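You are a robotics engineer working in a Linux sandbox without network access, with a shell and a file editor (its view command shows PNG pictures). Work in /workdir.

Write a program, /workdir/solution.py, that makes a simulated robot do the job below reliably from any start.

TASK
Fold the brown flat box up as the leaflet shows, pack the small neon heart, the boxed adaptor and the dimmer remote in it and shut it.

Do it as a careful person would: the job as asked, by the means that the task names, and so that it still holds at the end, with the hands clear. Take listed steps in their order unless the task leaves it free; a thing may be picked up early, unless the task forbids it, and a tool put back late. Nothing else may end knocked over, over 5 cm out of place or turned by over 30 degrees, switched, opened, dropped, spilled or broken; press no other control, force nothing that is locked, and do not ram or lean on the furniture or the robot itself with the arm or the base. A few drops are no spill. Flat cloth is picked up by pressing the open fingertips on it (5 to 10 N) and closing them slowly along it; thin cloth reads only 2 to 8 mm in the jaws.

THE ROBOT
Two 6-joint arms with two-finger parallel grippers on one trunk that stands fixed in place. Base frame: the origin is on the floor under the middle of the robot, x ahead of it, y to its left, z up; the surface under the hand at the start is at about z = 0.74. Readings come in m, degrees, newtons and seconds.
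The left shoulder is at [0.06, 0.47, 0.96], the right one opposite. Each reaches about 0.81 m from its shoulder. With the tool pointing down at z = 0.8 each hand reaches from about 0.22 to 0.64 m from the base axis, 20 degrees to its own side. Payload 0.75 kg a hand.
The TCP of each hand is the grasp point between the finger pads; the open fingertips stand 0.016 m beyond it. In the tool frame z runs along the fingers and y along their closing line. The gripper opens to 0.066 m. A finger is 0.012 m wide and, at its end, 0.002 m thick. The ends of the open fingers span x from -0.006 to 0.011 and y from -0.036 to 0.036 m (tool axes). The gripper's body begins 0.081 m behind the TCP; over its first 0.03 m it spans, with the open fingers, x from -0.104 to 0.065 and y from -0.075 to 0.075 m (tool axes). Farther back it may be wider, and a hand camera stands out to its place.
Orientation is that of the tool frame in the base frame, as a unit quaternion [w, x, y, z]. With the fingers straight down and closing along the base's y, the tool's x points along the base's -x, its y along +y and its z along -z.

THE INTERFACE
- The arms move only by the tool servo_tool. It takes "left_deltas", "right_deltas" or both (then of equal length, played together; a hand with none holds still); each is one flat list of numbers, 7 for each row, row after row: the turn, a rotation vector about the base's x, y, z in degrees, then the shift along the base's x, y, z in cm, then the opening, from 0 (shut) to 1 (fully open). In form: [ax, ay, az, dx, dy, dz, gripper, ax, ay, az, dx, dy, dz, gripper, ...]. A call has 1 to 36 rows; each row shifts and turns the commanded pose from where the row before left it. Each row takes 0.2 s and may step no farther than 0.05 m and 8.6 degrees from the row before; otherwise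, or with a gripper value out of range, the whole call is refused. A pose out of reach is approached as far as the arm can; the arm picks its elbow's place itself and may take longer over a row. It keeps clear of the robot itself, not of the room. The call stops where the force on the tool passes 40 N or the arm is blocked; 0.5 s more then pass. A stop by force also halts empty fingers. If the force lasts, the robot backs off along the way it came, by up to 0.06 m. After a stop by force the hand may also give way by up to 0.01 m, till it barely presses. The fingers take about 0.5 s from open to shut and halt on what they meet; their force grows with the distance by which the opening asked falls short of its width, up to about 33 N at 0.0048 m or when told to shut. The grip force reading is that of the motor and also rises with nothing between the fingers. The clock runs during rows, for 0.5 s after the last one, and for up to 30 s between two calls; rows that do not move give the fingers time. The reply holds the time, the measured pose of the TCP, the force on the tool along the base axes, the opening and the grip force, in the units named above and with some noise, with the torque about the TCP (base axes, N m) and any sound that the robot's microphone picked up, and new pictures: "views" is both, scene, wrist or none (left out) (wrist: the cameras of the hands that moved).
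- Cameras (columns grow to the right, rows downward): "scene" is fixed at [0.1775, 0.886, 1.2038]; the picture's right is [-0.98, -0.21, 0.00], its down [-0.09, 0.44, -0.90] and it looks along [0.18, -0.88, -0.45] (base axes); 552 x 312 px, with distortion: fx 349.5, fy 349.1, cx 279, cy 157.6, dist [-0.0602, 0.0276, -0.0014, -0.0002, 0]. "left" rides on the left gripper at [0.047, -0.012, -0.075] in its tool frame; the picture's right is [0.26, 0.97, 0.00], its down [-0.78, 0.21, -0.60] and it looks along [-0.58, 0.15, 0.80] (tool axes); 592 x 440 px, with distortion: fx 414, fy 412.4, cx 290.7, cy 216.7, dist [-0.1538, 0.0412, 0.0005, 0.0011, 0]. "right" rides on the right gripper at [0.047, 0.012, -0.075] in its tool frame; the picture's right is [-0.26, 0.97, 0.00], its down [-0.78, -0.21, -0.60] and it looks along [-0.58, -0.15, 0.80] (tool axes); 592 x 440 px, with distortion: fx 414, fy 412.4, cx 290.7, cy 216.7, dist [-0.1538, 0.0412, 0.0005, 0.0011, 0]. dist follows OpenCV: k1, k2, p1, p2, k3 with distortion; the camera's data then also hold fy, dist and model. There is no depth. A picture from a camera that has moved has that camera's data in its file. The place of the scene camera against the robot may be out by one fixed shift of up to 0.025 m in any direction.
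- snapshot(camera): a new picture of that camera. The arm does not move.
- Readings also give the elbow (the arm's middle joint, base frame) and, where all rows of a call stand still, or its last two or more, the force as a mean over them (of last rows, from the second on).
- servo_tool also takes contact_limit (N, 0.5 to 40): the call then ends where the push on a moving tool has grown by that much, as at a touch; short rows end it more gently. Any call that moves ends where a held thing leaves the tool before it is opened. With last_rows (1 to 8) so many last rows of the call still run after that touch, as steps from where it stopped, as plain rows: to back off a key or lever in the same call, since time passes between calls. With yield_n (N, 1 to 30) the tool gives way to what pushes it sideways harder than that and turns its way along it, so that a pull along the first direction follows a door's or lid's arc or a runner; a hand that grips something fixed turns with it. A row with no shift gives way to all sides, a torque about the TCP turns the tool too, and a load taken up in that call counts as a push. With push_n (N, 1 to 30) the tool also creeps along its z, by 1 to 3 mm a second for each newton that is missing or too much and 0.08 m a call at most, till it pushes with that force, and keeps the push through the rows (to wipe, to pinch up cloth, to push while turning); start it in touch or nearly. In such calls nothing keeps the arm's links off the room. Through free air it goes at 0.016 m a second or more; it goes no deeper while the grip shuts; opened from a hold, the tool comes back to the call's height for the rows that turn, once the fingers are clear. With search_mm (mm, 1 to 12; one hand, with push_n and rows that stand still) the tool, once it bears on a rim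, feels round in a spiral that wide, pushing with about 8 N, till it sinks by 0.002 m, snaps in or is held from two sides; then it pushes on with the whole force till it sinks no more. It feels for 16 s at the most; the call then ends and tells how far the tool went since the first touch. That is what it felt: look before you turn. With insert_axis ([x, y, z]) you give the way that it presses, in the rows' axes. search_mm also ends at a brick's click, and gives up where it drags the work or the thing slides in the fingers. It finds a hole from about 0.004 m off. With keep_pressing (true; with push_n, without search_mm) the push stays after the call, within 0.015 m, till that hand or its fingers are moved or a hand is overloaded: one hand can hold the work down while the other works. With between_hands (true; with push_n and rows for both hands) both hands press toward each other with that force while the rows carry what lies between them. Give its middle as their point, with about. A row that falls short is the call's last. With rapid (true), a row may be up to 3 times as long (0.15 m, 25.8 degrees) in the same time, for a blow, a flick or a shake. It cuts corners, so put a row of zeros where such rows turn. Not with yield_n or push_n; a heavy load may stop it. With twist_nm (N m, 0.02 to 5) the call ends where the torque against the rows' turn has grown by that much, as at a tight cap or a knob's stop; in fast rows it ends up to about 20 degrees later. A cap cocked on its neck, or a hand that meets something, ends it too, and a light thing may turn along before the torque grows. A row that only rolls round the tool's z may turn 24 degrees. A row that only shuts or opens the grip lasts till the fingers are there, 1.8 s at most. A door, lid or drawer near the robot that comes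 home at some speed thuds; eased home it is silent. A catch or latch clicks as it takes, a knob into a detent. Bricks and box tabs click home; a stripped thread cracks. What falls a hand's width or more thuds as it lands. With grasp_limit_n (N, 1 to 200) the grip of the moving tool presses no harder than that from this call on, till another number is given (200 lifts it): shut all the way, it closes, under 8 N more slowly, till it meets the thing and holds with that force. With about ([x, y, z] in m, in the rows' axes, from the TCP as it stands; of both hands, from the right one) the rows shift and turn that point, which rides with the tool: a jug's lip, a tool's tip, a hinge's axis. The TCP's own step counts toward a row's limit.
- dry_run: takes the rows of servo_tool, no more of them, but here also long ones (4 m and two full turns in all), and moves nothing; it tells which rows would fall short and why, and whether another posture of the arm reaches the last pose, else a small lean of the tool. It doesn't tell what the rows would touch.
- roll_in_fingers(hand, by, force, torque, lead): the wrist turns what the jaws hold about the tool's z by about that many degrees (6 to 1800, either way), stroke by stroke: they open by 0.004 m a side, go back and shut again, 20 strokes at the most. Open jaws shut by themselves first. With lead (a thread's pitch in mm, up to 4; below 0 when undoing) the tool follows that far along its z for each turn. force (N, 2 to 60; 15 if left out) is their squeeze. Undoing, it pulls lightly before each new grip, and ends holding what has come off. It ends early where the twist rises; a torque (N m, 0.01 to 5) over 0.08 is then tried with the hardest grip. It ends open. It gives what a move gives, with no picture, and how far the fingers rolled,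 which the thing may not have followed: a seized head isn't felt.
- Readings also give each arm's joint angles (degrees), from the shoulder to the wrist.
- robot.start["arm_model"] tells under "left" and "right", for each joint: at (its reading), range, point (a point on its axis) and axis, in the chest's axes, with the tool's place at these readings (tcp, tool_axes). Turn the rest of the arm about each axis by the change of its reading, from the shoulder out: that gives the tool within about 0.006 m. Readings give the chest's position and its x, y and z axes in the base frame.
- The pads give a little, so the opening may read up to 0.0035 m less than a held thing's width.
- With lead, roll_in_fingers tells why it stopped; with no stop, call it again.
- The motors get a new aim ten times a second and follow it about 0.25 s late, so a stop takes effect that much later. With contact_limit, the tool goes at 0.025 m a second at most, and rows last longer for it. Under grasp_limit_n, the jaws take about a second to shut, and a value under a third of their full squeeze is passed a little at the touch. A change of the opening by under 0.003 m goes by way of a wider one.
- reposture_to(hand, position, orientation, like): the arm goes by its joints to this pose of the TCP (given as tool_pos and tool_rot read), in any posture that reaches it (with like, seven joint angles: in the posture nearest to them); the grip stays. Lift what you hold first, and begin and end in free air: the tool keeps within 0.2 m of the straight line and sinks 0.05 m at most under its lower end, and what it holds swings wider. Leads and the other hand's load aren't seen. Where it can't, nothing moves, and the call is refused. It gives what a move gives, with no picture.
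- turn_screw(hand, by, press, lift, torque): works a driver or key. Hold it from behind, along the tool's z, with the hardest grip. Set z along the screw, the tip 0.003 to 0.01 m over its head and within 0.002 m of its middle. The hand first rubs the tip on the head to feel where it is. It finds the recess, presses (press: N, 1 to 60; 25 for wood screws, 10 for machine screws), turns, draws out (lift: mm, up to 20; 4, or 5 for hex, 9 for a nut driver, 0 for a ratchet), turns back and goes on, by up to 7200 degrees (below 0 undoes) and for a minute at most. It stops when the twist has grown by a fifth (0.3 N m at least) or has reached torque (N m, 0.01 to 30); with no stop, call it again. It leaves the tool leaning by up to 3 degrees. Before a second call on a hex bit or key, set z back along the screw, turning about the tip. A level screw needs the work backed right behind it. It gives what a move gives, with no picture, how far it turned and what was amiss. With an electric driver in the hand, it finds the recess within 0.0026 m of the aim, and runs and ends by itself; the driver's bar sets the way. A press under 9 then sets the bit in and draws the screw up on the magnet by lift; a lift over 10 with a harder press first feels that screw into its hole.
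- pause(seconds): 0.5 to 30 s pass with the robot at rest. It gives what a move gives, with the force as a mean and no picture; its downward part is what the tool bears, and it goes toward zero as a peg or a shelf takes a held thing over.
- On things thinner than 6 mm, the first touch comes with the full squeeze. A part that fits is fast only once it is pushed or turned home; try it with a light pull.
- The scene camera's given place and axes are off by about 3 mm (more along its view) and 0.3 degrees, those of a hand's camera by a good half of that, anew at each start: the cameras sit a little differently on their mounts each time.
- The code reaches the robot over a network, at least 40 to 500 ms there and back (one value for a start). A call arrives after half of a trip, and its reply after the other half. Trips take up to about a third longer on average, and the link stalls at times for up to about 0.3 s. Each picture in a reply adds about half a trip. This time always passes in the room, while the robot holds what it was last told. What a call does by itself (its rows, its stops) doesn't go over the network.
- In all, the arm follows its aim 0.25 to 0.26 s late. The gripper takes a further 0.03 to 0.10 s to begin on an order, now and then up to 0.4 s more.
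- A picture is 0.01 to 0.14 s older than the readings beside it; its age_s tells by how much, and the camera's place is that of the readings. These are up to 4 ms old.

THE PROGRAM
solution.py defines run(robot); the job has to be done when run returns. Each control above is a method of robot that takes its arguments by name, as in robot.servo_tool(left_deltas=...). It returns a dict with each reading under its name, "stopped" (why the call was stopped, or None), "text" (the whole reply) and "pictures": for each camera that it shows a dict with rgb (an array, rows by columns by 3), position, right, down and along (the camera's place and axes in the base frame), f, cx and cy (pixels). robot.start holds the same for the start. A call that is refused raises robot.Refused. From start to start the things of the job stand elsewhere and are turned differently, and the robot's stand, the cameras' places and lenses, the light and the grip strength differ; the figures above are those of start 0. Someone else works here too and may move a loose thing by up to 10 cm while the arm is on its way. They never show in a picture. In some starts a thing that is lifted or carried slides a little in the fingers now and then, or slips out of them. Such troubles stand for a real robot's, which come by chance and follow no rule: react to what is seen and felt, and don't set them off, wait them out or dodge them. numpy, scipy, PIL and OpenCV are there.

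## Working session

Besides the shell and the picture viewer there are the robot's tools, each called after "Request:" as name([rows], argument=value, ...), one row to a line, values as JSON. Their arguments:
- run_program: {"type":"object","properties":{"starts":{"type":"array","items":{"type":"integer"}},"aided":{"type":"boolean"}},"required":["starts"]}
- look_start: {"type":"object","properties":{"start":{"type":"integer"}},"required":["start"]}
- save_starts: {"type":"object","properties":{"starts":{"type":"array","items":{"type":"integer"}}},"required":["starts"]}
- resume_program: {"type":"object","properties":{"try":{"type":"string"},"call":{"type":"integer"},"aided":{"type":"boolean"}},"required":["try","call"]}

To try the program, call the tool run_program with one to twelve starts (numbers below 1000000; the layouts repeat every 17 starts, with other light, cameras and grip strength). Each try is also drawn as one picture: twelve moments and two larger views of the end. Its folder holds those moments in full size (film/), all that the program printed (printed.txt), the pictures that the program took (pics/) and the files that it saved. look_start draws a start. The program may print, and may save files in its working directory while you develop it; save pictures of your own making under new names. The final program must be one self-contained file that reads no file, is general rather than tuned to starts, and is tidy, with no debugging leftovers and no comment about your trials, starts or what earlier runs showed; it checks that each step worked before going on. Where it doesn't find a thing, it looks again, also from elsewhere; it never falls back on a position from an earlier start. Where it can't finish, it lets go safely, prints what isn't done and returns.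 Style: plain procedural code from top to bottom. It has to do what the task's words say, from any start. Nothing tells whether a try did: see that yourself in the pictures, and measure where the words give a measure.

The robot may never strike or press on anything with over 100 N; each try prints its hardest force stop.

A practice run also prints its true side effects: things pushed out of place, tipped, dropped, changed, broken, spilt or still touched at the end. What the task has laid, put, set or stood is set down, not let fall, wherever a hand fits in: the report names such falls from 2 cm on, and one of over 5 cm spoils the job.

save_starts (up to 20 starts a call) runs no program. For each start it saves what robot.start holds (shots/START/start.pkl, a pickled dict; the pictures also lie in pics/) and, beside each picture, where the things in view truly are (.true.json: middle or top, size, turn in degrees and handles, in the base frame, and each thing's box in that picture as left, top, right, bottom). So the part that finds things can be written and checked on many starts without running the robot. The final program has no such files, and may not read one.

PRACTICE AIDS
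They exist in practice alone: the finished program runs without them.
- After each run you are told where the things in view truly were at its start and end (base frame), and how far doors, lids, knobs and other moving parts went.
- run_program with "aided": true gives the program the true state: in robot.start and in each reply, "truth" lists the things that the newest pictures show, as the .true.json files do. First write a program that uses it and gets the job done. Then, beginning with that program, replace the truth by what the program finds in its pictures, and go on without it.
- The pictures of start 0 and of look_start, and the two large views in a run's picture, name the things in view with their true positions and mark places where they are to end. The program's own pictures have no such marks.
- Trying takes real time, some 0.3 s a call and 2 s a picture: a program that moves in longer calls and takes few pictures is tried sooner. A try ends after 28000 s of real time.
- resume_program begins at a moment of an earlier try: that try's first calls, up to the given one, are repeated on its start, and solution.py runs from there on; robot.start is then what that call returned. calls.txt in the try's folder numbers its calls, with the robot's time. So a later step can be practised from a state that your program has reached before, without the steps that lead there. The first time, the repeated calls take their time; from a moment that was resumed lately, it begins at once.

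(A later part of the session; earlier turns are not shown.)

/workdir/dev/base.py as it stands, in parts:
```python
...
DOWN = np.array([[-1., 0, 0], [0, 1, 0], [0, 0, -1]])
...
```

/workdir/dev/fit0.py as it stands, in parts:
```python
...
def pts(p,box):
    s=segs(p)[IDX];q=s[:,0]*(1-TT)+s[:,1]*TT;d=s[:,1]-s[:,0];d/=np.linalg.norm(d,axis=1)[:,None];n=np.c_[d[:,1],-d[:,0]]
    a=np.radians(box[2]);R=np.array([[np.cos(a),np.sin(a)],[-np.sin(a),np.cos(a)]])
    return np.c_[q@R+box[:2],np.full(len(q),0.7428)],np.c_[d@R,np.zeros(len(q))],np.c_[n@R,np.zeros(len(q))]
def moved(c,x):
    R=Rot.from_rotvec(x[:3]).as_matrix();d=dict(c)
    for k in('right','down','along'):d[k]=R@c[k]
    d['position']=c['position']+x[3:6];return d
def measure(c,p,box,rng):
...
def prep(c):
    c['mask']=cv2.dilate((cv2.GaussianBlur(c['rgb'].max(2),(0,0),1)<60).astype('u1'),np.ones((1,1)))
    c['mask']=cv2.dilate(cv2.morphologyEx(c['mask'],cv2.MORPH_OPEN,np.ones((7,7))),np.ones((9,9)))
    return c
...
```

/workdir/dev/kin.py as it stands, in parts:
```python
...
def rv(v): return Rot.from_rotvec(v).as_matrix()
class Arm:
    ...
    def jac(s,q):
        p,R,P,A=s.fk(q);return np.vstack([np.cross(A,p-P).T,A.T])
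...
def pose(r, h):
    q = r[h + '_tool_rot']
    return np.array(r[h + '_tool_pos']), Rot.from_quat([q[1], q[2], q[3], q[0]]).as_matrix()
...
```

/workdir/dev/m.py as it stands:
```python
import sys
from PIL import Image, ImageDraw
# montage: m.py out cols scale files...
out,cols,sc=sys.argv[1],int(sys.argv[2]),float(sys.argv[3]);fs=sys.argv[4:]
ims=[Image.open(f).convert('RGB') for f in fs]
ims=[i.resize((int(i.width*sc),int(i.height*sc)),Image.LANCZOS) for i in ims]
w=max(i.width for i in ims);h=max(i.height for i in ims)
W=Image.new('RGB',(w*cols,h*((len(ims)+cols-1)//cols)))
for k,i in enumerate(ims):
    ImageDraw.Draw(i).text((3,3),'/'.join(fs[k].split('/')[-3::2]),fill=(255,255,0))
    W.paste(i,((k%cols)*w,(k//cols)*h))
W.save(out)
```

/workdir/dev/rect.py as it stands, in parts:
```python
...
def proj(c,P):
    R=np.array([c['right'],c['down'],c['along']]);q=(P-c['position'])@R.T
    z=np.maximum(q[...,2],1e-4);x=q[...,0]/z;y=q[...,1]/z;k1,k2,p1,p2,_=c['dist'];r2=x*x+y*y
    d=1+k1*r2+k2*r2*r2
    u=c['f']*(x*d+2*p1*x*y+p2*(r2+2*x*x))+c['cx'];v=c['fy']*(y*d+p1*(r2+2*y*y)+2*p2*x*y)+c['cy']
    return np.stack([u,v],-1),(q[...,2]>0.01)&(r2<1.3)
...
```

View /workdir/tmp/a.png

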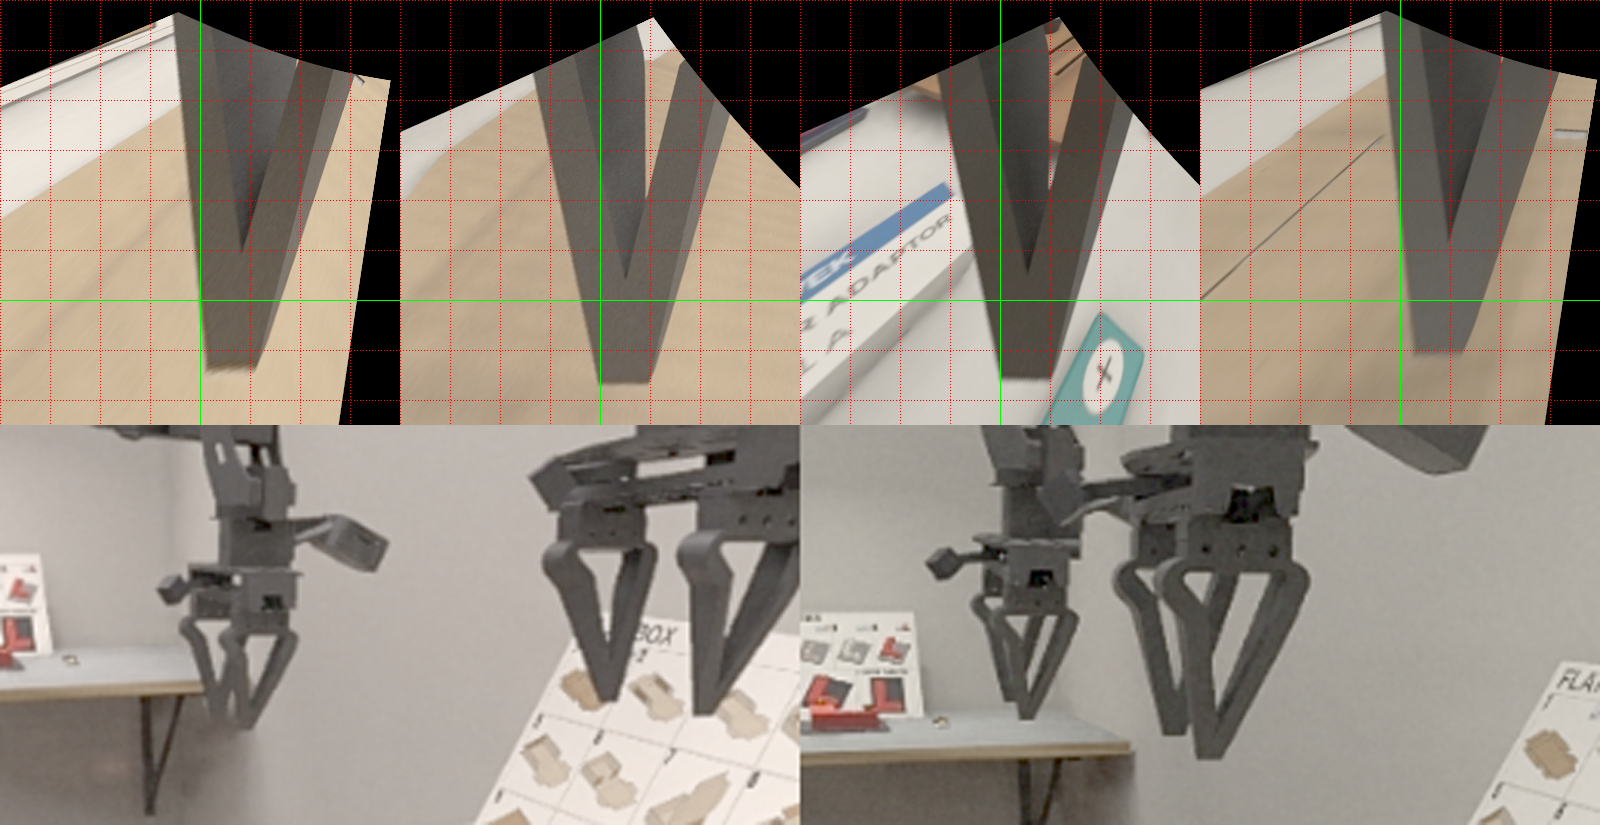

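```bash
cd /workdir; cat > tmp/t.py <<'EOF'
import sys;sys.path.insert(0,'dev')
from kin import *
import fit0
from fit0 import measure,moved,proj,prep,pts
np.set_printoptions(precision=2, suppress=True, linewidth=170)
st=pickle.load(open('shots/4/start.pkl','rb'));L=pickle.load(open('runs/004_start4/log.pkl','rb'));p,II,X=pickle.load(open('tmp/fit0.pkl','rb'))
box=np.array([0.391,0.135,-10.]);D=[]
RC={'left':np.array([[0.255,-0.776,-0.577],[0.967,0.205,0.151],[0.0,-0.596,0.803]])};RC['right']=np.diag([1,-1,1])@RC['left']@np.diag([-1,1,1])
for i,x in zip(II,X):
    if i in(6,8,9,30):continue
    r=L[i];h=r['cmd'][0];c=prep(r['pictures'][h]);A=Arm(st,h);q=np.array(r[h+'_joint angles'])[J]
    D.append((i,h,c,A.jac(q),pose(r,h),measure(moved(c,x),p,box,3),q))
def cam(z,k,d):
    i,h,c,Jm,(tp,R),m,q=d;o=3+12*(h=='right')
    e=Jm@np.radians(z[o:o+6]+z[27+6*k:33+6*k]);R=rv(e[3:])@R;tp=tp+e[:3]
    Rc=R@rv(np.radians(z[o+9:o+12]))@Rot.from_matrix(RC[h]).as_matrix()
    return dict(c,position=tp+R@(np.array([0.047,-0.012 if h=='left' else 0.012,-0.075])+z[o+6:o+9]/1000),right=Rc[:,0],down=Rc[:,1],along=Rc[:,2])
for sg in(0.001,0.15):
    def f(z):
        P=pts(p,box+z[:3]*[.001,.001,1])[0];o=[z[:3]/0.4]
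        for k,d in enumerate(D):
            ok,m,n=d[5];o.append(np.sum((proj(cam(z,k,d),P[ok])[0]-m[ok])*n[ok],1))
        o+=[z[3:27]/np.tile([2,2,2,2,2,2,1.5,1.5,1.5,.3,.3,.3],2),z[27:]/sg]
        return np.concatenate(o)
    s=least_squares(f,np.zeros(27+6*len(D)),loss='soft_l1',max_nfev=25);z=s.x
    print(np.median(abs(s.fun)),z[:3]);print(z[3:27].reshape(2,12))
qp={}
for k,d in enumerate(D):
    h=d[1];qp=np.array(L[d[0]-1][h+'_joint angles'])[J]
    print(d[0],h[0],z[27+6*k:33+6*k],'mm',(d[3]@np.radians(z[27+6*k:33+6*k]))[:3]*1000,(d[6]-qp).round(0),d[6].round(0))
EOF
time python3 tmp/t.py
```

```text
0.601732732494119 [0.13 0.03 0.06]
[[ 0.77 -0.12 -0.11 -0.01 -1.19 -0.54  0.01  0.02 -0.02  0.05 -0.23  0.51]
 [-0.1   0.05 -0.16  0.48  0.62  0.1  -0.06 -0.04  0.02  0.15 -0.1   0.12]]
0.11364348875815561 [ 3.22 -2.71 -0.06]
[[ 0.48 -0.15  0.06  0.2  -1.81 -1.81 -1.67 -0.45 -0.33 -0.05 -0.07  0.04]
 [-0.63  0.15 -0.27  0.59  0.76 -0.2  -0.52 -0.18  0.33  0.15 -0.1  -0.01]]
1 l [-0.11 -0.05 -0.   -0.06  0.02  0.02] mm [0.5  0.81 0.33] [-17.  11. -25.  20.  34.  -7.] [ 35.  26.  51.  20. 125.  44.]
3 l [-0.03  0.08 -0.02 -0.21 -0.07 -0.02] mm [ 0.46  0.79 -0.62] [  0.   4.   9.  -0. -14.  -2.] [ 17.  16. 100.   9.  90.  16.]
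4 l [-0.03  0.14  0.01 -0.18 -0.05 -0.01] mm [ 0.08  0.85 -1.16] [ -3.  18. -18.  -1.   1.  -2.] [15. 33. 83.  8. 91. 13.]
5 l [-0.04  0.08 -0.01 -0.1  -0.04 -0.05] mm [ 0.24  0.48 -0.43] [  6. -23.  38.   3. -16.   3.] [ 21.  10. 121.  11.  75.  16.]
7 l [-0.03  0.06  0.04  0.03 -0.01  0.02] mm [-0.13  0.23 -0.62] [-11.  24. -42.  -4.  21.  -4.] [30. 45. 62. 14. 98. 30.]
10 l [-0.03 -0.05  0.05  0.08 -0.01 -0.02] mm [-0.06  0.09  0.24] [ -6.   6. -29.  -1.  22.   2.] [ 44.  41.  54.  20. 105.  46.]
11 l [ 0.07 -0.09 -0.12  0.16  0.07  0.01] mm [-0.51 -0.99  1.11] [ 15. -34.  60. -22. -47.  14.] [ 59.   7. 114.  -1.  58.  60.]
12 l [ 0.01 -0.   -0.05 -0.    0.06  0.01] mm [ 0.07 -0.07  0.24] [-29. -27.  28.   1.  -2. -29.] [ 30. -20. 142.  -0.  56.  30.]
13 l [-0.   -0.09  0.04 -0.13  0.04  0.09] mm [-0.19  0.52  0.3 ] [ -12.   16.  -25.    3.   13. -103.] [ 18.  -4. 116.   3.  69. -73.]
14 l [-0.   -0.07  0.01  0.05  0.01  0.03] mm [-0.07 -0.12  0.46] [ 21.  17. -11.   0.  -6.  21.] [ 39.  13. 105.   3.  63. -52.]
15 l [ 0.12 -0.04 -0.02  0.11 -0.02 -0.02] mm [-0.49 -1.02  0.36] [  0.   8.   4.   1. -14.  -0.] [ 39.  21. 110.   3.  49. -52.]
16 l [-0.07  0.02  0.07 -0.05  0.07 -0.08] mm [-0.56  0.55 -0.37] [-21.  -5.  18.  49.  -9. -61.] [  18.   16.  128.   52.   40. -114.]
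17 l [ 0.07  0.03 -0.03  0.09 -0.05  0.01] mm [-0.06 -0.71 -0.05] [ 15.  -1.  -8. -50.   4. 101.] [ 33.  16. 119.   2.  44. -13.]
18 l [ 0.04  0.01 -0.01  0.03 -0.02 -0.  ] mm [-0.08 -0.36 -0.  ] [ 1.  0. -0. -3. -1. 48.] [ 34.  16. 119.  -0.  43.  34.]
19 l [ 0.02 -0.01  0.    0.04  0.    0.03] mm [-0.15 -0.19  0.06] [ 1. -8. -6. -2. 16. 48.] [ 36.   8. 113.  -3.  59.  82.]
20 l [ 0.03  0.01  0.01  0.04 -0.01 -0.01] mm [-0.24 -0.22 -0.16] [ 0.  0. -2. -1.  2. 46.] [ 36.   8. 112.  -3.  62. 127.]
22 r [-0.01 -0.03  0.01 -0.01  0.05  0.05] mm [-0.01 -0.24  0.27] [ 18.  58. -82.  19.  37.  27.] [ 48.  53.  16.  19. 124.  58.]
23 r [-0.06 -0.02  0.02 -0.    0.08  0.01] mm [ 0.23 -0.59  0.16] [  0.  -7.  34.  -3. -25.  -8.] [48. 47. 49. 16. 99. 50.]
24 r [ 0.   -0.03 -0.02 -0.01  0.02 -0.  ] mm [0.05 0.05 0.35] [ 17. -22.  37. -25. -32.  19.] [66. 24. 86. -9. 67. 69.]
25 r [-0.    0.08  0.    0.01 -0.19 -0.07] mm [ 0.4   0.41 -0.48] [-19. -10.  15.   9. -11. -67.] [ 47.  14. 101.   0.  56.   2.]
26 r [-0.02  0.03 -0.04  0.03  0.06 -0.03] mm [ 0.05 -0.02  0.02] [ -3.   1.  -2.   8.   5. -52.] [ 44.  15.  99.   9.  61. -50.]
27 r [ 0.04  0.07 -0.03 -0.02 -0.14 -0.01] mm [ 0.24  0.45 -0.39] [ -0.   7.   5.   2. -13.  -3.] [ 43.  23. 104.  10.  48. -53.]
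28 r [ 0.01 -0.07  0.02 -0.01 -0.05 -0.03] mm [0.12 0.01 0.4 ] [-11.  -2.  15.  54. -11. -57.] [  32.   21.  119.   65.   37. -111.]
29 r [ 0.04 -0.01  0.03  0.01  0.09  0.09] mm [-0.59 -0.07 -0.01] [  26.   42. -105.  -70.   76.   78.] [ 59.  63.  14.  -5. 113. -32.]
real	0m25.740s
user	0m33.494s
sys	0m0.159s
```

```bash
cd /workdir
cat dev/base.py > solution.py; sed -n '/^J=/,/^def pose/p' dev/kin.py | head -n -1 >> solution.py; cat >> solution.py <<'EOF'
from scipy.optimize import least_squares
def run(robot):
    np.set_printoptions(precision=2, suppress=True, linewidth=200)
    h='left';A=Arm(robot.start,h);C=[*pose(robot.start,h)]
    def rep(tag,r):
        q=np.array(r[h+'_joint angles'])[J];p,R=pose(r,h);Jm=A.jac(q)
        e=np.r_[p-C[0],Rot.from_matrix(R@C[1].T).as_rotvec()]
        print(tag,r['clock'],'e',e[:3]*1000,'dq',np.degrees(np.linalg.solve(Jm,e)),'tau',Jm.T@np.r_[r[h+'_force'],r[h+'_ft_torque']],'F',r[h+'_force'],'z',p[2],r['stopped'])
    def mv(tag,p,R,step=0.03,g=0.,**k):
        p0,R0=C;p=np.array(p)
        v = np.degrees(Rot.from_matrix(R @ R0.T).as_rotvec())
        n = max(1, int(np.ceil(max(np.linalg.norm(p - p0) / step, np.linalg.norm(v) / 7))))
        r=robot.servo_tool(left_deltas=[float(x) for x in (list(v / n) + list((p - p0) * 100 / n) + [g]) * n],**k)
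        C[:]=[p,R];rep(tag,r);return r
    rep('start',robot.start)
    mv('null',C[0],C[1]);mv('null',C[0],C[1])
    c=np.array([0.38,0.15,0.82])
    mv('to c',c,DOWN);rep('p',robot.pause(seconds=1));rep('p',robot.pause(seconds=3))
    for d in np.vstack([np.eye(3),-np.eye(3)]):
        mv('out',c+d*0.04,DOWN);mv('back %s'%-d,c,DOWN);rep('p',robot.pause(seconds=1))
    for i in range(6):mv('dx',C[0]+[0.002,0,0],DOWN)
    for i in range(6):mv('-dx',C[0]-[0.002,0,0],DOWN)
    for i in range(5):mv('-dz',C[0]-[0,0,0.002],DOWN)
    mv('down',[0.38,0.15,0.77],DOWN)
    for i in range(12):mv('-dz',C[0]-[0,0,0.003],DOWN)
    mv('up',[0.38,0.15,0.78],DOWN)
    r=mv('touch',[0.38,0.15,0.72],DOWN,step=0.005,contact_limit=4);print([l for l in r['text'].split('\n') if not l.startswith(('left_','right_'))])
    C[:]=pose(r,h);mv('null',C[0],C[1]);mv('up',C[0]+[0,0,0.03],C[1]);mv('dn',C[0]-[0,0,0.015],C[1])
    r=mv('push',C[0],C[1],push_n=5);print([l for l in r['text'].split('\n') if not l.startswith(('left_','right_'))])
    C[:]=pose(r,h);mv('null',C[0],C[1]);mv('up',C[0]+[0,0,0.03],C[1]);mv('dn',C[0]-[0,0,0.015],C[1])
EOF
```

```text
(no output)
```

Request:
run_program(starts=[4])

```text
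start 4: the program ran to its end; ended at 68 s after 62 calls; force stops 0; side effects: none; picture: runs/005_start4/film.png
truly, at the start (base frame, m): brown flat box middle [0.391, 0.135, 0.741], turned -10.0 degrees; small neon heart middle [0.578, -0.184, 0.749], turned 95.0 degrees; brown flat box inside top [0.391, 0.137, 0.743], turned -10.0 degrees; boxed adaptor middle [0.445, -0.15, 0.752], turned -106.0 degrees; dimmer remote middle [0.322, -0.143, 0.748], turned -102.0 degrees; slotted deck middle [0.475, -0.35, 0.773], turned -90.0 degrees; brown flat box left side middle [0.27, 0.156, 0.741], turned to 0.0 degrees (shut 90.0, open 0.0); pink light bar middle [0.34, -0.355, 0.749], turned -90.0 degrees; deck rest middle [0.475, -0.35, 0.75], turned -90.0 degrees; brown flat box left front ear middle [0.252, 0.05, 0.741], turned to -0.0 degrees (shut 90.0, open 0.0); brown flat box front wall middle [0.373, 0.028, 0.741], turned to -0.0 degrees (shut 90.0, open 0.0); green light bar middle [0.295, -0.355, 0.749], turned -90.0 degrees; brown flat box wall top middle [0.368, -0.001, 0.741], turned to -0.0 degrees (shut 90.0, open 0.0); brown flat box left back ear middle [0.288, 0.262, 0.741], turned to 0.0 degrees (shut 90.0, open 0.0); brown flat box back wall middle [0.409, 0.242, 0.741], turned to -0.0 degrees (shut 90.0, open 0.0); blue light bar middle [0.25, -0.355, 0.749], turned -90.0 degrees
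truly, at the end (base frame, m): brown flat box middle [0.392, 0.134, 0.741], turned -10.0 degrees; small neon heart middle [0.578, -0.184, 0.749], turned 95.0 degrees; brown flat box inside top [0.392, 0.135, 0.743], turned -10.0 degrees; boxed adaptor middle [0.445, -0.15, 0.752], turned -106.0 degrees; dimmer remote middle [0.322, -0.143, 0.748], turned -102.0 degrees; brown flat box back wall middle [0.41, 0.24, 0.741], turned to 0.0 degrees (shut 90.0, open 0.0); brown flat box left side middle [0.271, 0.154, 0.742], turned to 0.0 degrees (shut 90.0, open 0.0); brown flat box front wall middle [0.374, 0.027, 0.742], turned to 0.1 degrees (shut 90.0, open 0.0); brown flat box right side middle [0.514, 0.113, 0.742], turned to 0.0 degrees (shut 90.0, open 0.0); brown flat box left back ear middle [0.289, 0.26, 0.742], turned to 0.1 degrees (shut 90.0, open 0.0); brown flat box wall top middle [0.369, -0.003, 0.742], turned to 0.0 degrees (shut 90.0, open 0.0); brown flat box left front ear middle [0.253, 0.048, 0.742], turned to 0.0 degrees (shut 90.0, open 0.0); brown flat box right back ear middle [0.532, 0.219, 0.742], turned to 0.0 degrees (shut 90.0, open 0.0); brown flat box inner wall middle [0.364, -0.031, 0.742], turned to 0.0 degrees (shut 90.0, open 0.0); brown flat box right front ear middle [0.495, 0.007, 0.742], turned to 0.0 degrees (shut 90.0, open 0.0); brown flat box lid middle [0.428, 0.342, 0.741], turned to -0.0 degrees (shut 90.0, open 0.0)
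truly, parts that move: brown flat box left side turns from 90 (shut) to 0 (open) degrees: 0 at the start, 0 to 0 on the way, 0 at the end; brown flat box left front ear turns from 90 (shut) to 0 (open) degrees: -0 at the start, -0 to -0 on the way, 0 at the end; brown flat box front wall turns from 90 (shut) to 0 (open) degrees: -0 at the start, -0 to 0.1 on the way, 0.1 at the end; brown flat box wall top turns from 90 (shut) to 0 (open) degrees: -0 at the start, -0 to -0 on the way, 0 at the end; brown flat box left back ear turns from 90 (shut) to 0 (open) degrees: 0 at the start, 0 to 0.1 on the way, 0.1 at the end; brown flat box back wall turns from 90 (shut) to 0 (open) degrees: -0 at the start, -0 to 0.1 on the way, 0 at the end; brown flat box right side turns from 90 (shut) to 0 (open) degrees: 0 at the start, 0 to 0 on the way, 0 at the end; brown flat box inner wall turns from 90 (shut) to 0 (open) degrees: -0 at the start, -0 to -0 on the way, 0 at the end
17 -6.9  -0.58 -0.02  2.   -0.07] F [-5.8, 6.5, 19.9] z 0.7584 None
-dz 56.8 e [ 1.1  1.5 18.5] dq [-0.27 -2.99  1.3   0.13  0.48 -0.36] tau [-0.09 -8.24 -1.1  -0.    2.09 -0.03] F [-6.3, 6.6, 23.1] z 0.7585 None
-dz 57.6 e [ 2.   0.5 21.2] dq [-0.26 -3.3   1.24  0.13  0.52 -0.36] tau [-0.24 -9.78 -1.04 -0.05  2.61 -0.07] F [-7.9, 8.8, 27.7] z 0.7582 None
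-dz 58.5 e [ 2.1  0.4 24.2] dq [-0.26 -3.67  1.2   0.13  0.92 -0.35] tau [ -0.36 -10.47  -0.55  -0.08   3.16  -0.08] F [-9.6, 10.9, 30.5] z 0.7582 None
up 59.5 e [-3.4  5.  -5.9] dq [-0.22  0.13  1.25  0.21 -0.88 -0.47] tau [-0.08 -0.32 -1.41 -0.06 -0.87 -0.01] F [3.0, -2.7, -1.1] z 0.7741 None
touch 61.8 e [-0.2  2.  38.3] dq [-0.24 -5.52  1.29  0.22  3.42 -0.38] tau [-0.12 -0.94 -0.27 -0.02  0.09 -0.01] F [-0.3, 0.7, 2.3] z 0.7583 stopped in row 8 (left hand): the force on the tool changed by as much as was asked; the commanded pose now lies on the row's line, as far along as the tool got
['clock: 61.8', "left joints allow a turn about the tool's z of: [220.0, -130.0]", 'chest position: [0.0, 0.0, 0.96]', 'chest axes: [[1.0, 0.0, 0.0], [0.0, 1.0, 0.0], [0.0, 0.0, 1.0]]', "stopped in row 8 (left hand): the force on the tool changed by as much as was asked; the commanded pose now lies on the row's line, as far along as the tool got"]
null 62.7 e [-0.3  0.3  0.1] dq [ 0.04 -0.03  0.04 -0.11  0.07  0.11] tau [ 0.31 -0.26  0.07  0.11  0.1   0.01] F [-1.0, 0.0, 0.8] z 0.7584 None
up 63.8 e [ -4.2   3.6 -10.1] dq [ 0.09  1.22  0.16 -0.11  0.16  0.05] tau [0.29 0.78 0.52 0.11 0.07 0.02] F [-0.8, -0.2, -1.6] z 0.7782 None
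dn 64.6 e [-0.2 -0.1  3.7] dq [ 0.03 -0.46 -0.02 -0.    0.48  0.03] tau [-0.05 -0.32  0.37 -0.04  0.38 -0.02] F [-1.1, 1.3, 1.5] z 0.777 None
push 65.5 e [ 0.1 -0.3  1.4] dq [ 0.02 -0.13 -0.09 -0.    0.22  0.02] tau [-0.12 -0.14  0.41 -0.11  0.37 -0.04] F [-0.8, 1.3, 1.1] z 0.7747 None
['clock: 65.5', "left joints allow a turn about the tool's z of: [220.0, -130.0]", 'chest position: [0.0, 0.0, 0.96]', 'chest axes: [[1.0, 0.0, 0.0], [0.0, 1.0, 0.0], [0.0, 0.0, 1.0]]']
null 66.4 e [ 0.   0.  -0.2] dq [-0.    0.02  0.    0.   -0.03 -0.  ] tau [ 0.04 -0.12  0.66 -0.    0.5  -0.01] F [-1.7, 1.6, 1.3] z 0.7745 None
up 67.5 e [ -4.2   3.8 -13.2] dq [ 0.04  1.56  0.26 -0.01 -0.2  -0.07] tau [-0.09  1.02  0.86  0.02  0.2   0.03] F [-0.7, 0.9, -1.9] z 0.7915 None
dn 68.3 e [ 0.6 -0.6  2.1] dq [-0.   -0.2  -0.12  0.    0.16 -0.12] tau [-0.43 -0.67 -0.31 -0.15  0.05  0.01] F [0.6, 0.7, 1.6] z 0.7918 None
```

```bash
cd /workdir; head -42 runs/005_start4/printed.txt
```

```text
start 0.0 e [0. 0. 0.] dq [-0.  0.  0.  0.  0. -0.] tau [-0.37  0.2  -0.19 -0.16 -0.25 -0.  ] F [1.5, -0.5, -0.2] z 1.0317 None
null 1.2 e [-0.4  0.5  0.1] dq [-0.01 -0.02  0.01  0.02  0.17 -0.01] tau [0.11 0.22 0.22 0.06 0.07 0.02] F [-0.4, 0.0, -0.5] z 1.0318 None
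null 2.1 e [-0.3  0.4  0.1] dq [-0.   -0.1   0.13 -0.   -0.03 -0.  ] tau [-0.26  0.37  0.48 -0.13  0.21  0.03] F [-0.1, 1.0, -0.9] z 1.0318 None
to c 4.4 e [-2.8 -1.3  6.1] dq [ 0.37 -1.15  0.68 -0.01 -0.18  0.49] tau [-0.09 -0.42 -0.5  -0.01 -0.17  0.06] F [0.7, -0.6, 0.7] z 0.8261 None
p 6.0 e [-2.9 -0.9  5.3] dq [ 0.35 -1.13  0.82 -0.01 -0.34  0.47] tau [-0.14 -0.81 -0.78 -0.08 -0.21  0.01] F [1.0, -0.6, 1.5] z 0.8253 None
p 9.7 e [-3.3 -0.5  4.3] dq [ 0.35 -1.02  0.86 -0.01 -0.32  0.47] tau [-0.31 -0.41 -0.45 -0.11 -0.14  0.02] F [1.0, -0.1, 0.7] z 0.8243 None
out 10.8 e [-6.2  3.8  0.1] dq [ 0.16 -1.1   2.02 -0.01 -0.75  0.39] tau [0.03 0.09 1.19 0.   0.81 0.  ] F [-3.1, 2.7, 1.0] z 0.8201 None
back [-1. -0. -0.] 11.8 e [-0.4  2.8 -4.9] dq [-0.21  0.44  0.33 -0.01 -0.29 -0.55] tau [-0.3  -0.18 -1.43 -0.14 -0.89 -0.04] F [3.8, -2.7, -1.0] z 0.8151 None
p 13.5 e [-1.   3.3 -5.2] dq [-0.21  0.36  0.56 -0.01 -0.43 -0.54] tau [-0.54  0.03 -1.3  -0.24 -0.86 -0.06] F [4.2, -2.3, -1.4] z 0.8148 None
out 14.5 e [-2.5  0.8 -4. ] dq [ 0.08  0.36  0.32  0.17 -0.19 -0.02] tau [ 0.36  0.15 -1.13  0.15 -0.79  0.02] F [2.4, -3.3, -1.7] z 0.816 None
back [-0. -1. -0.] 15.6 e [-4.6  4.7  2.4] dq [-0.08 -1.28  1.75  0.2  -0.47 -0.54] tau [-0.27  0.26  1.26 -0.13  0.76 -0.05] F [-2.2, 3.2, 0.6] z 0.8224 None
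p 17.2 e [-3.9  3.9  1.8] dq [-0.07 -1.05  1.48  0.2  -0.43 -0.42] tau [-0.13  0.35  1.26 -0.13  0.71 -0.06] F [-2.3, 2.9, 0.3] z 0.8218 None
out 18.3 e [-5.2  5.  -9.7] dq [-0.05  0.48  1.32  0.18 -0.51 -0.37] tau [ 0.09  1.07  0.44  0.03 -0.15 -0.03] F [0.3, -0.5, -2.6] z 0.8503 None
back [-0. -0. -1.] 19.4 e [ 0.  -0.2  6.2] dq [-0.06 -1.07  0.51  0.2  -0.25 -0.4 ] tau [-0.18 -1.03 -0.63 -0.09 -0.01 -0.01] F [0.5, 0.1, 2.3] z 0.8262 None
p 21.1 e [-0.6  0.3  4.9] dq [-0.05 -0.97  0.62  0.2  -0.3  -0.39] tau [-0.05 -0.7  -0.61 -0.05 -0.12 -0.01] F [0.7, -0.5, 1.4] z 0.8249 None
out 22.1 e [-1.6  2.  -4.6] dq [-0.07  0.36  0.47  0.13 -0.43 -0.38] tau [-0.03 -0.21 -1.48 -0.04 -0.89 -0.06] F [3.1, -3.2, -1.0] z 0.8154 None
back [1. 0. 0.] 23.2 e [-5.   2.5 -0.2] dq [ 0.16 -0.8   1.5   0.2  -0.7   0.16] tau [0.1  0.15 1.22 0.07 0.74 0.03] F [-3.0, 2.6, 0.8] z 0.8198 None
p 24.9 e [-4.2  1.7 -0.2] dq [ 0.19 -0.67  1.26  0.1  -0.67  0.25] tau [0.48 0.07 1.32 0.19 0.83 0.01] F [-3.9, 2.4, 1.1] z 0.8198 None
out 25.9 e [-3.3  3.8  0.3] dq [-0.08 -0.87  1.55  0.19 -0.68 -0.52] tau [ 0.09  0.18  1.23 -0.02  0.81 -0.04] F [-2.8, 3.0, 0.8] z 0.8203 None
back [0. 1. 0.] 27.0 e [-3.3  0.6 -6. ] dq [ 0.21  0.53  0.42  0.11 -0.39  0.26] tau [-0.18  0.26 -1.09 -0.04 -0.82  0.04] F [3.2, -2.8, -1.9] z 0.814 None
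p 28.6 e [-3.8  1.1 -6.1] dq [ 0.21  0.44  0.63  0.1  -0.5   0.15] tau [-0.1   0.71 -0.7   0.03 -0.71  0.06] F [2.7, -2.6, -2.7] z 0.8139 None
out 29.7 e [-1.6 -0.6  4.9] dq [ 0.16 -1.05  0.84  0.1  -0.52  0.1 ] tau [ 0.17 -0.23 -0.3   0.1  -0.07  0.02] F [0.2, -0.8, 0.4] z 0.7849 None
back [0. 0. 1.] 30.8 e [ -7.5   4.6 -11.2] dq [ 0.19  0.65  1.48  0.21 -0.83 -0.05] tau [0.21 1.59 1.05 0.12 0.1  0.04] F [-0.9, 0.1, -3.4] z 0.8088 None
p 32.5 e [ -7.1   4.7 -10.4] dq [ 0.15  0.59  1.4   0.21 -0.69 -0.09] tau [0.06 1.07 0.85 0.06 0.13 0.04] F [-0.9, 0.6, -2.2] z 0.8096 None
dx 33.3 e [-7.3  4.3 -8.8] dq [ 0.2   0.33  1.48  0.2  -0.68 -0.03] tau [0.11 0.77 0.62 0.07 0.09 0.05] F [-0.8, 0.3, -1.6] z 0.8112 None
dx 34.2 e [-7.2  4.5 -7.7] dq [ 0.21  0.05  1.72  0.1  -0.88  0.03] tau [-0.59  0.87  0.96 -0.15  0.29  0.05] F [-0.4, 2.1, -1.5] z 0.8123 None
dx 35.0 e [-7.   4.4 -6.4] dq [ 0.19 -0.16  1.79  0.1  -0.9   0.02] tau [0.26 0.62 1.09 0.12 0.49 0.02] F [-2.3, 1.4, -0.6] z 0.8136 None
dx 35.9 e [-6.9  3.6 -4.2] dq [ 0.25 -0.4   1.71  0.1  -0.74  0.08] tau [ 0.03  0.53  1.16  0.    0.56 -0.01] F [-2.2, 2.1, -0.3] z 0.8158 None
dx 36.8 e [-6.   3.6 -2.4] dq [ 0.17 -0.59  1.63  0.09 -0.64  0.  ] tau [0.26 0.97 1.51 0.13 0.66 0.04] F [-2.9, 1.9, -1.1] z 0.8176 None
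dx 37.6 e [-5.   2.7 -0.1] dq [ 0.16 -0.81  1.5   0.1  -0.61 -0.01] tau [-0.1   0.33  1.25 -0.03  0.69  0.01] F [-2.6, 2.8, 0.3] z 0.8199 None
-dx 38.5 e [-2.8  2.7  0. ] dq [-0.03 -0.57  1.04  0.1  -0.39 -0.2 ] tau [-0.18  0.06  0.33 -0.03  0.21  0.04] F [-0.5, 0.9, 0.2] z 0.82 None
-dx 39.3 e [-0.1  2.3 -0.1] dq [-0.27 -0.34  0.65  0.2  -0.46 -0.5 ] tau [ 0.21 -0.54 -0.95  0.07 -0.45 -0.  ] F [1.3, -1.9, 0.5] z 0.8199 None
-dx 40.2 e [-0.1  4.1 -2.3] dq [-0.43 -0.12  0.76  0.19 -0.47 -0.66] tau [-0.21 -0.33 -0.99 -0.08 -0.54 -0.03] F [2.4, -1.6, -0.1] z 0.8177 None
-dx 41.1 e [-0.6  3.8 -3.5] dq [-0.32  0.03  0.76  0.09 -0.54 -0.49] tau [-0.23  0.38 -0.88 -0.13 -0.74 -0.04] F [3.1, -2.2, -2.0] z 0.8165 None
-dx 41.9 e [-0.6  4.1 -4.4] dq [-0.32  0.23  0.61 -0.01 -0.35 -0.42] tau [ 0.14 -0.04 -1.38  0.   -0.93 -0.06] F [3.2, -3.4, -1.4] z 0.8156 None
-dx 42.8 e [-0.4  3.4 -5.2] dq [-0.3   0.46  0.38  0.09 -0.26 -0.47] tau [-0.02  0.19 -1.06 -0.07 -0.75 -0.04] F [3.0, -2.8, -1.6] z 0.8148 None
-dz 43.6 e [-0.6  2.5 -3.5] dq [-0.21  0.26  0.34  0.09 -0.19 -0.38] tau [-0.16  0.2  -0.94 -0.06 -0.67 -0.03] F [2.9, -2.3, -1.5] z 0.8145 None
-dz 44.5 e [-0.9  2.8 -2.7] dq [-0.21  0.02  0.59  0.1  -0.37 -0.38] tau [-0.19 -0.29 -1.31 -0.06 -0.77 -0.  ] F [3.1, -2.5, -0.6] z 0.8133 None
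-dz 45.4 e [-0.1  2.  -0.6] dq [-0.24 -0.25  0.6   0.2  -0.51 -0.48] tau [ 0.16 -0.33 -0.66  0.04 -0.29 -0.03] F [1.0, -1.4, 0.3] z 0.8134 None
-dz 46.2 e [0.2 1.7 1.1] dq [-0.17 -0.46  0.58  0.   -0.45 -0.29] tau [ 0.11 -0.6  -1.07  0.03 -0.51 -0.04] F [1.7, -1.9, 0.5] z 0.8131 None
-dz 47.1 e [0.3 1.5 2.1] dq [-0.24 -0.7   0.81  0.21 -0.75 -0.47] tau [-0.32 -0.3  -0.73 -0.11 -0.36  0.  ] F [1.9, -0.9, 0.1] z 0.8121 None
down 48.1 e [0.2 2.  4.9] dq [-0.24 -1.14  1.03  0.12 -0.61 -0.43] tau [ 0.12 -0.83 -0.56 -0.   -0.07 -0.02] F [0.2, -0.5, 1.7] z 0.7749 None
```

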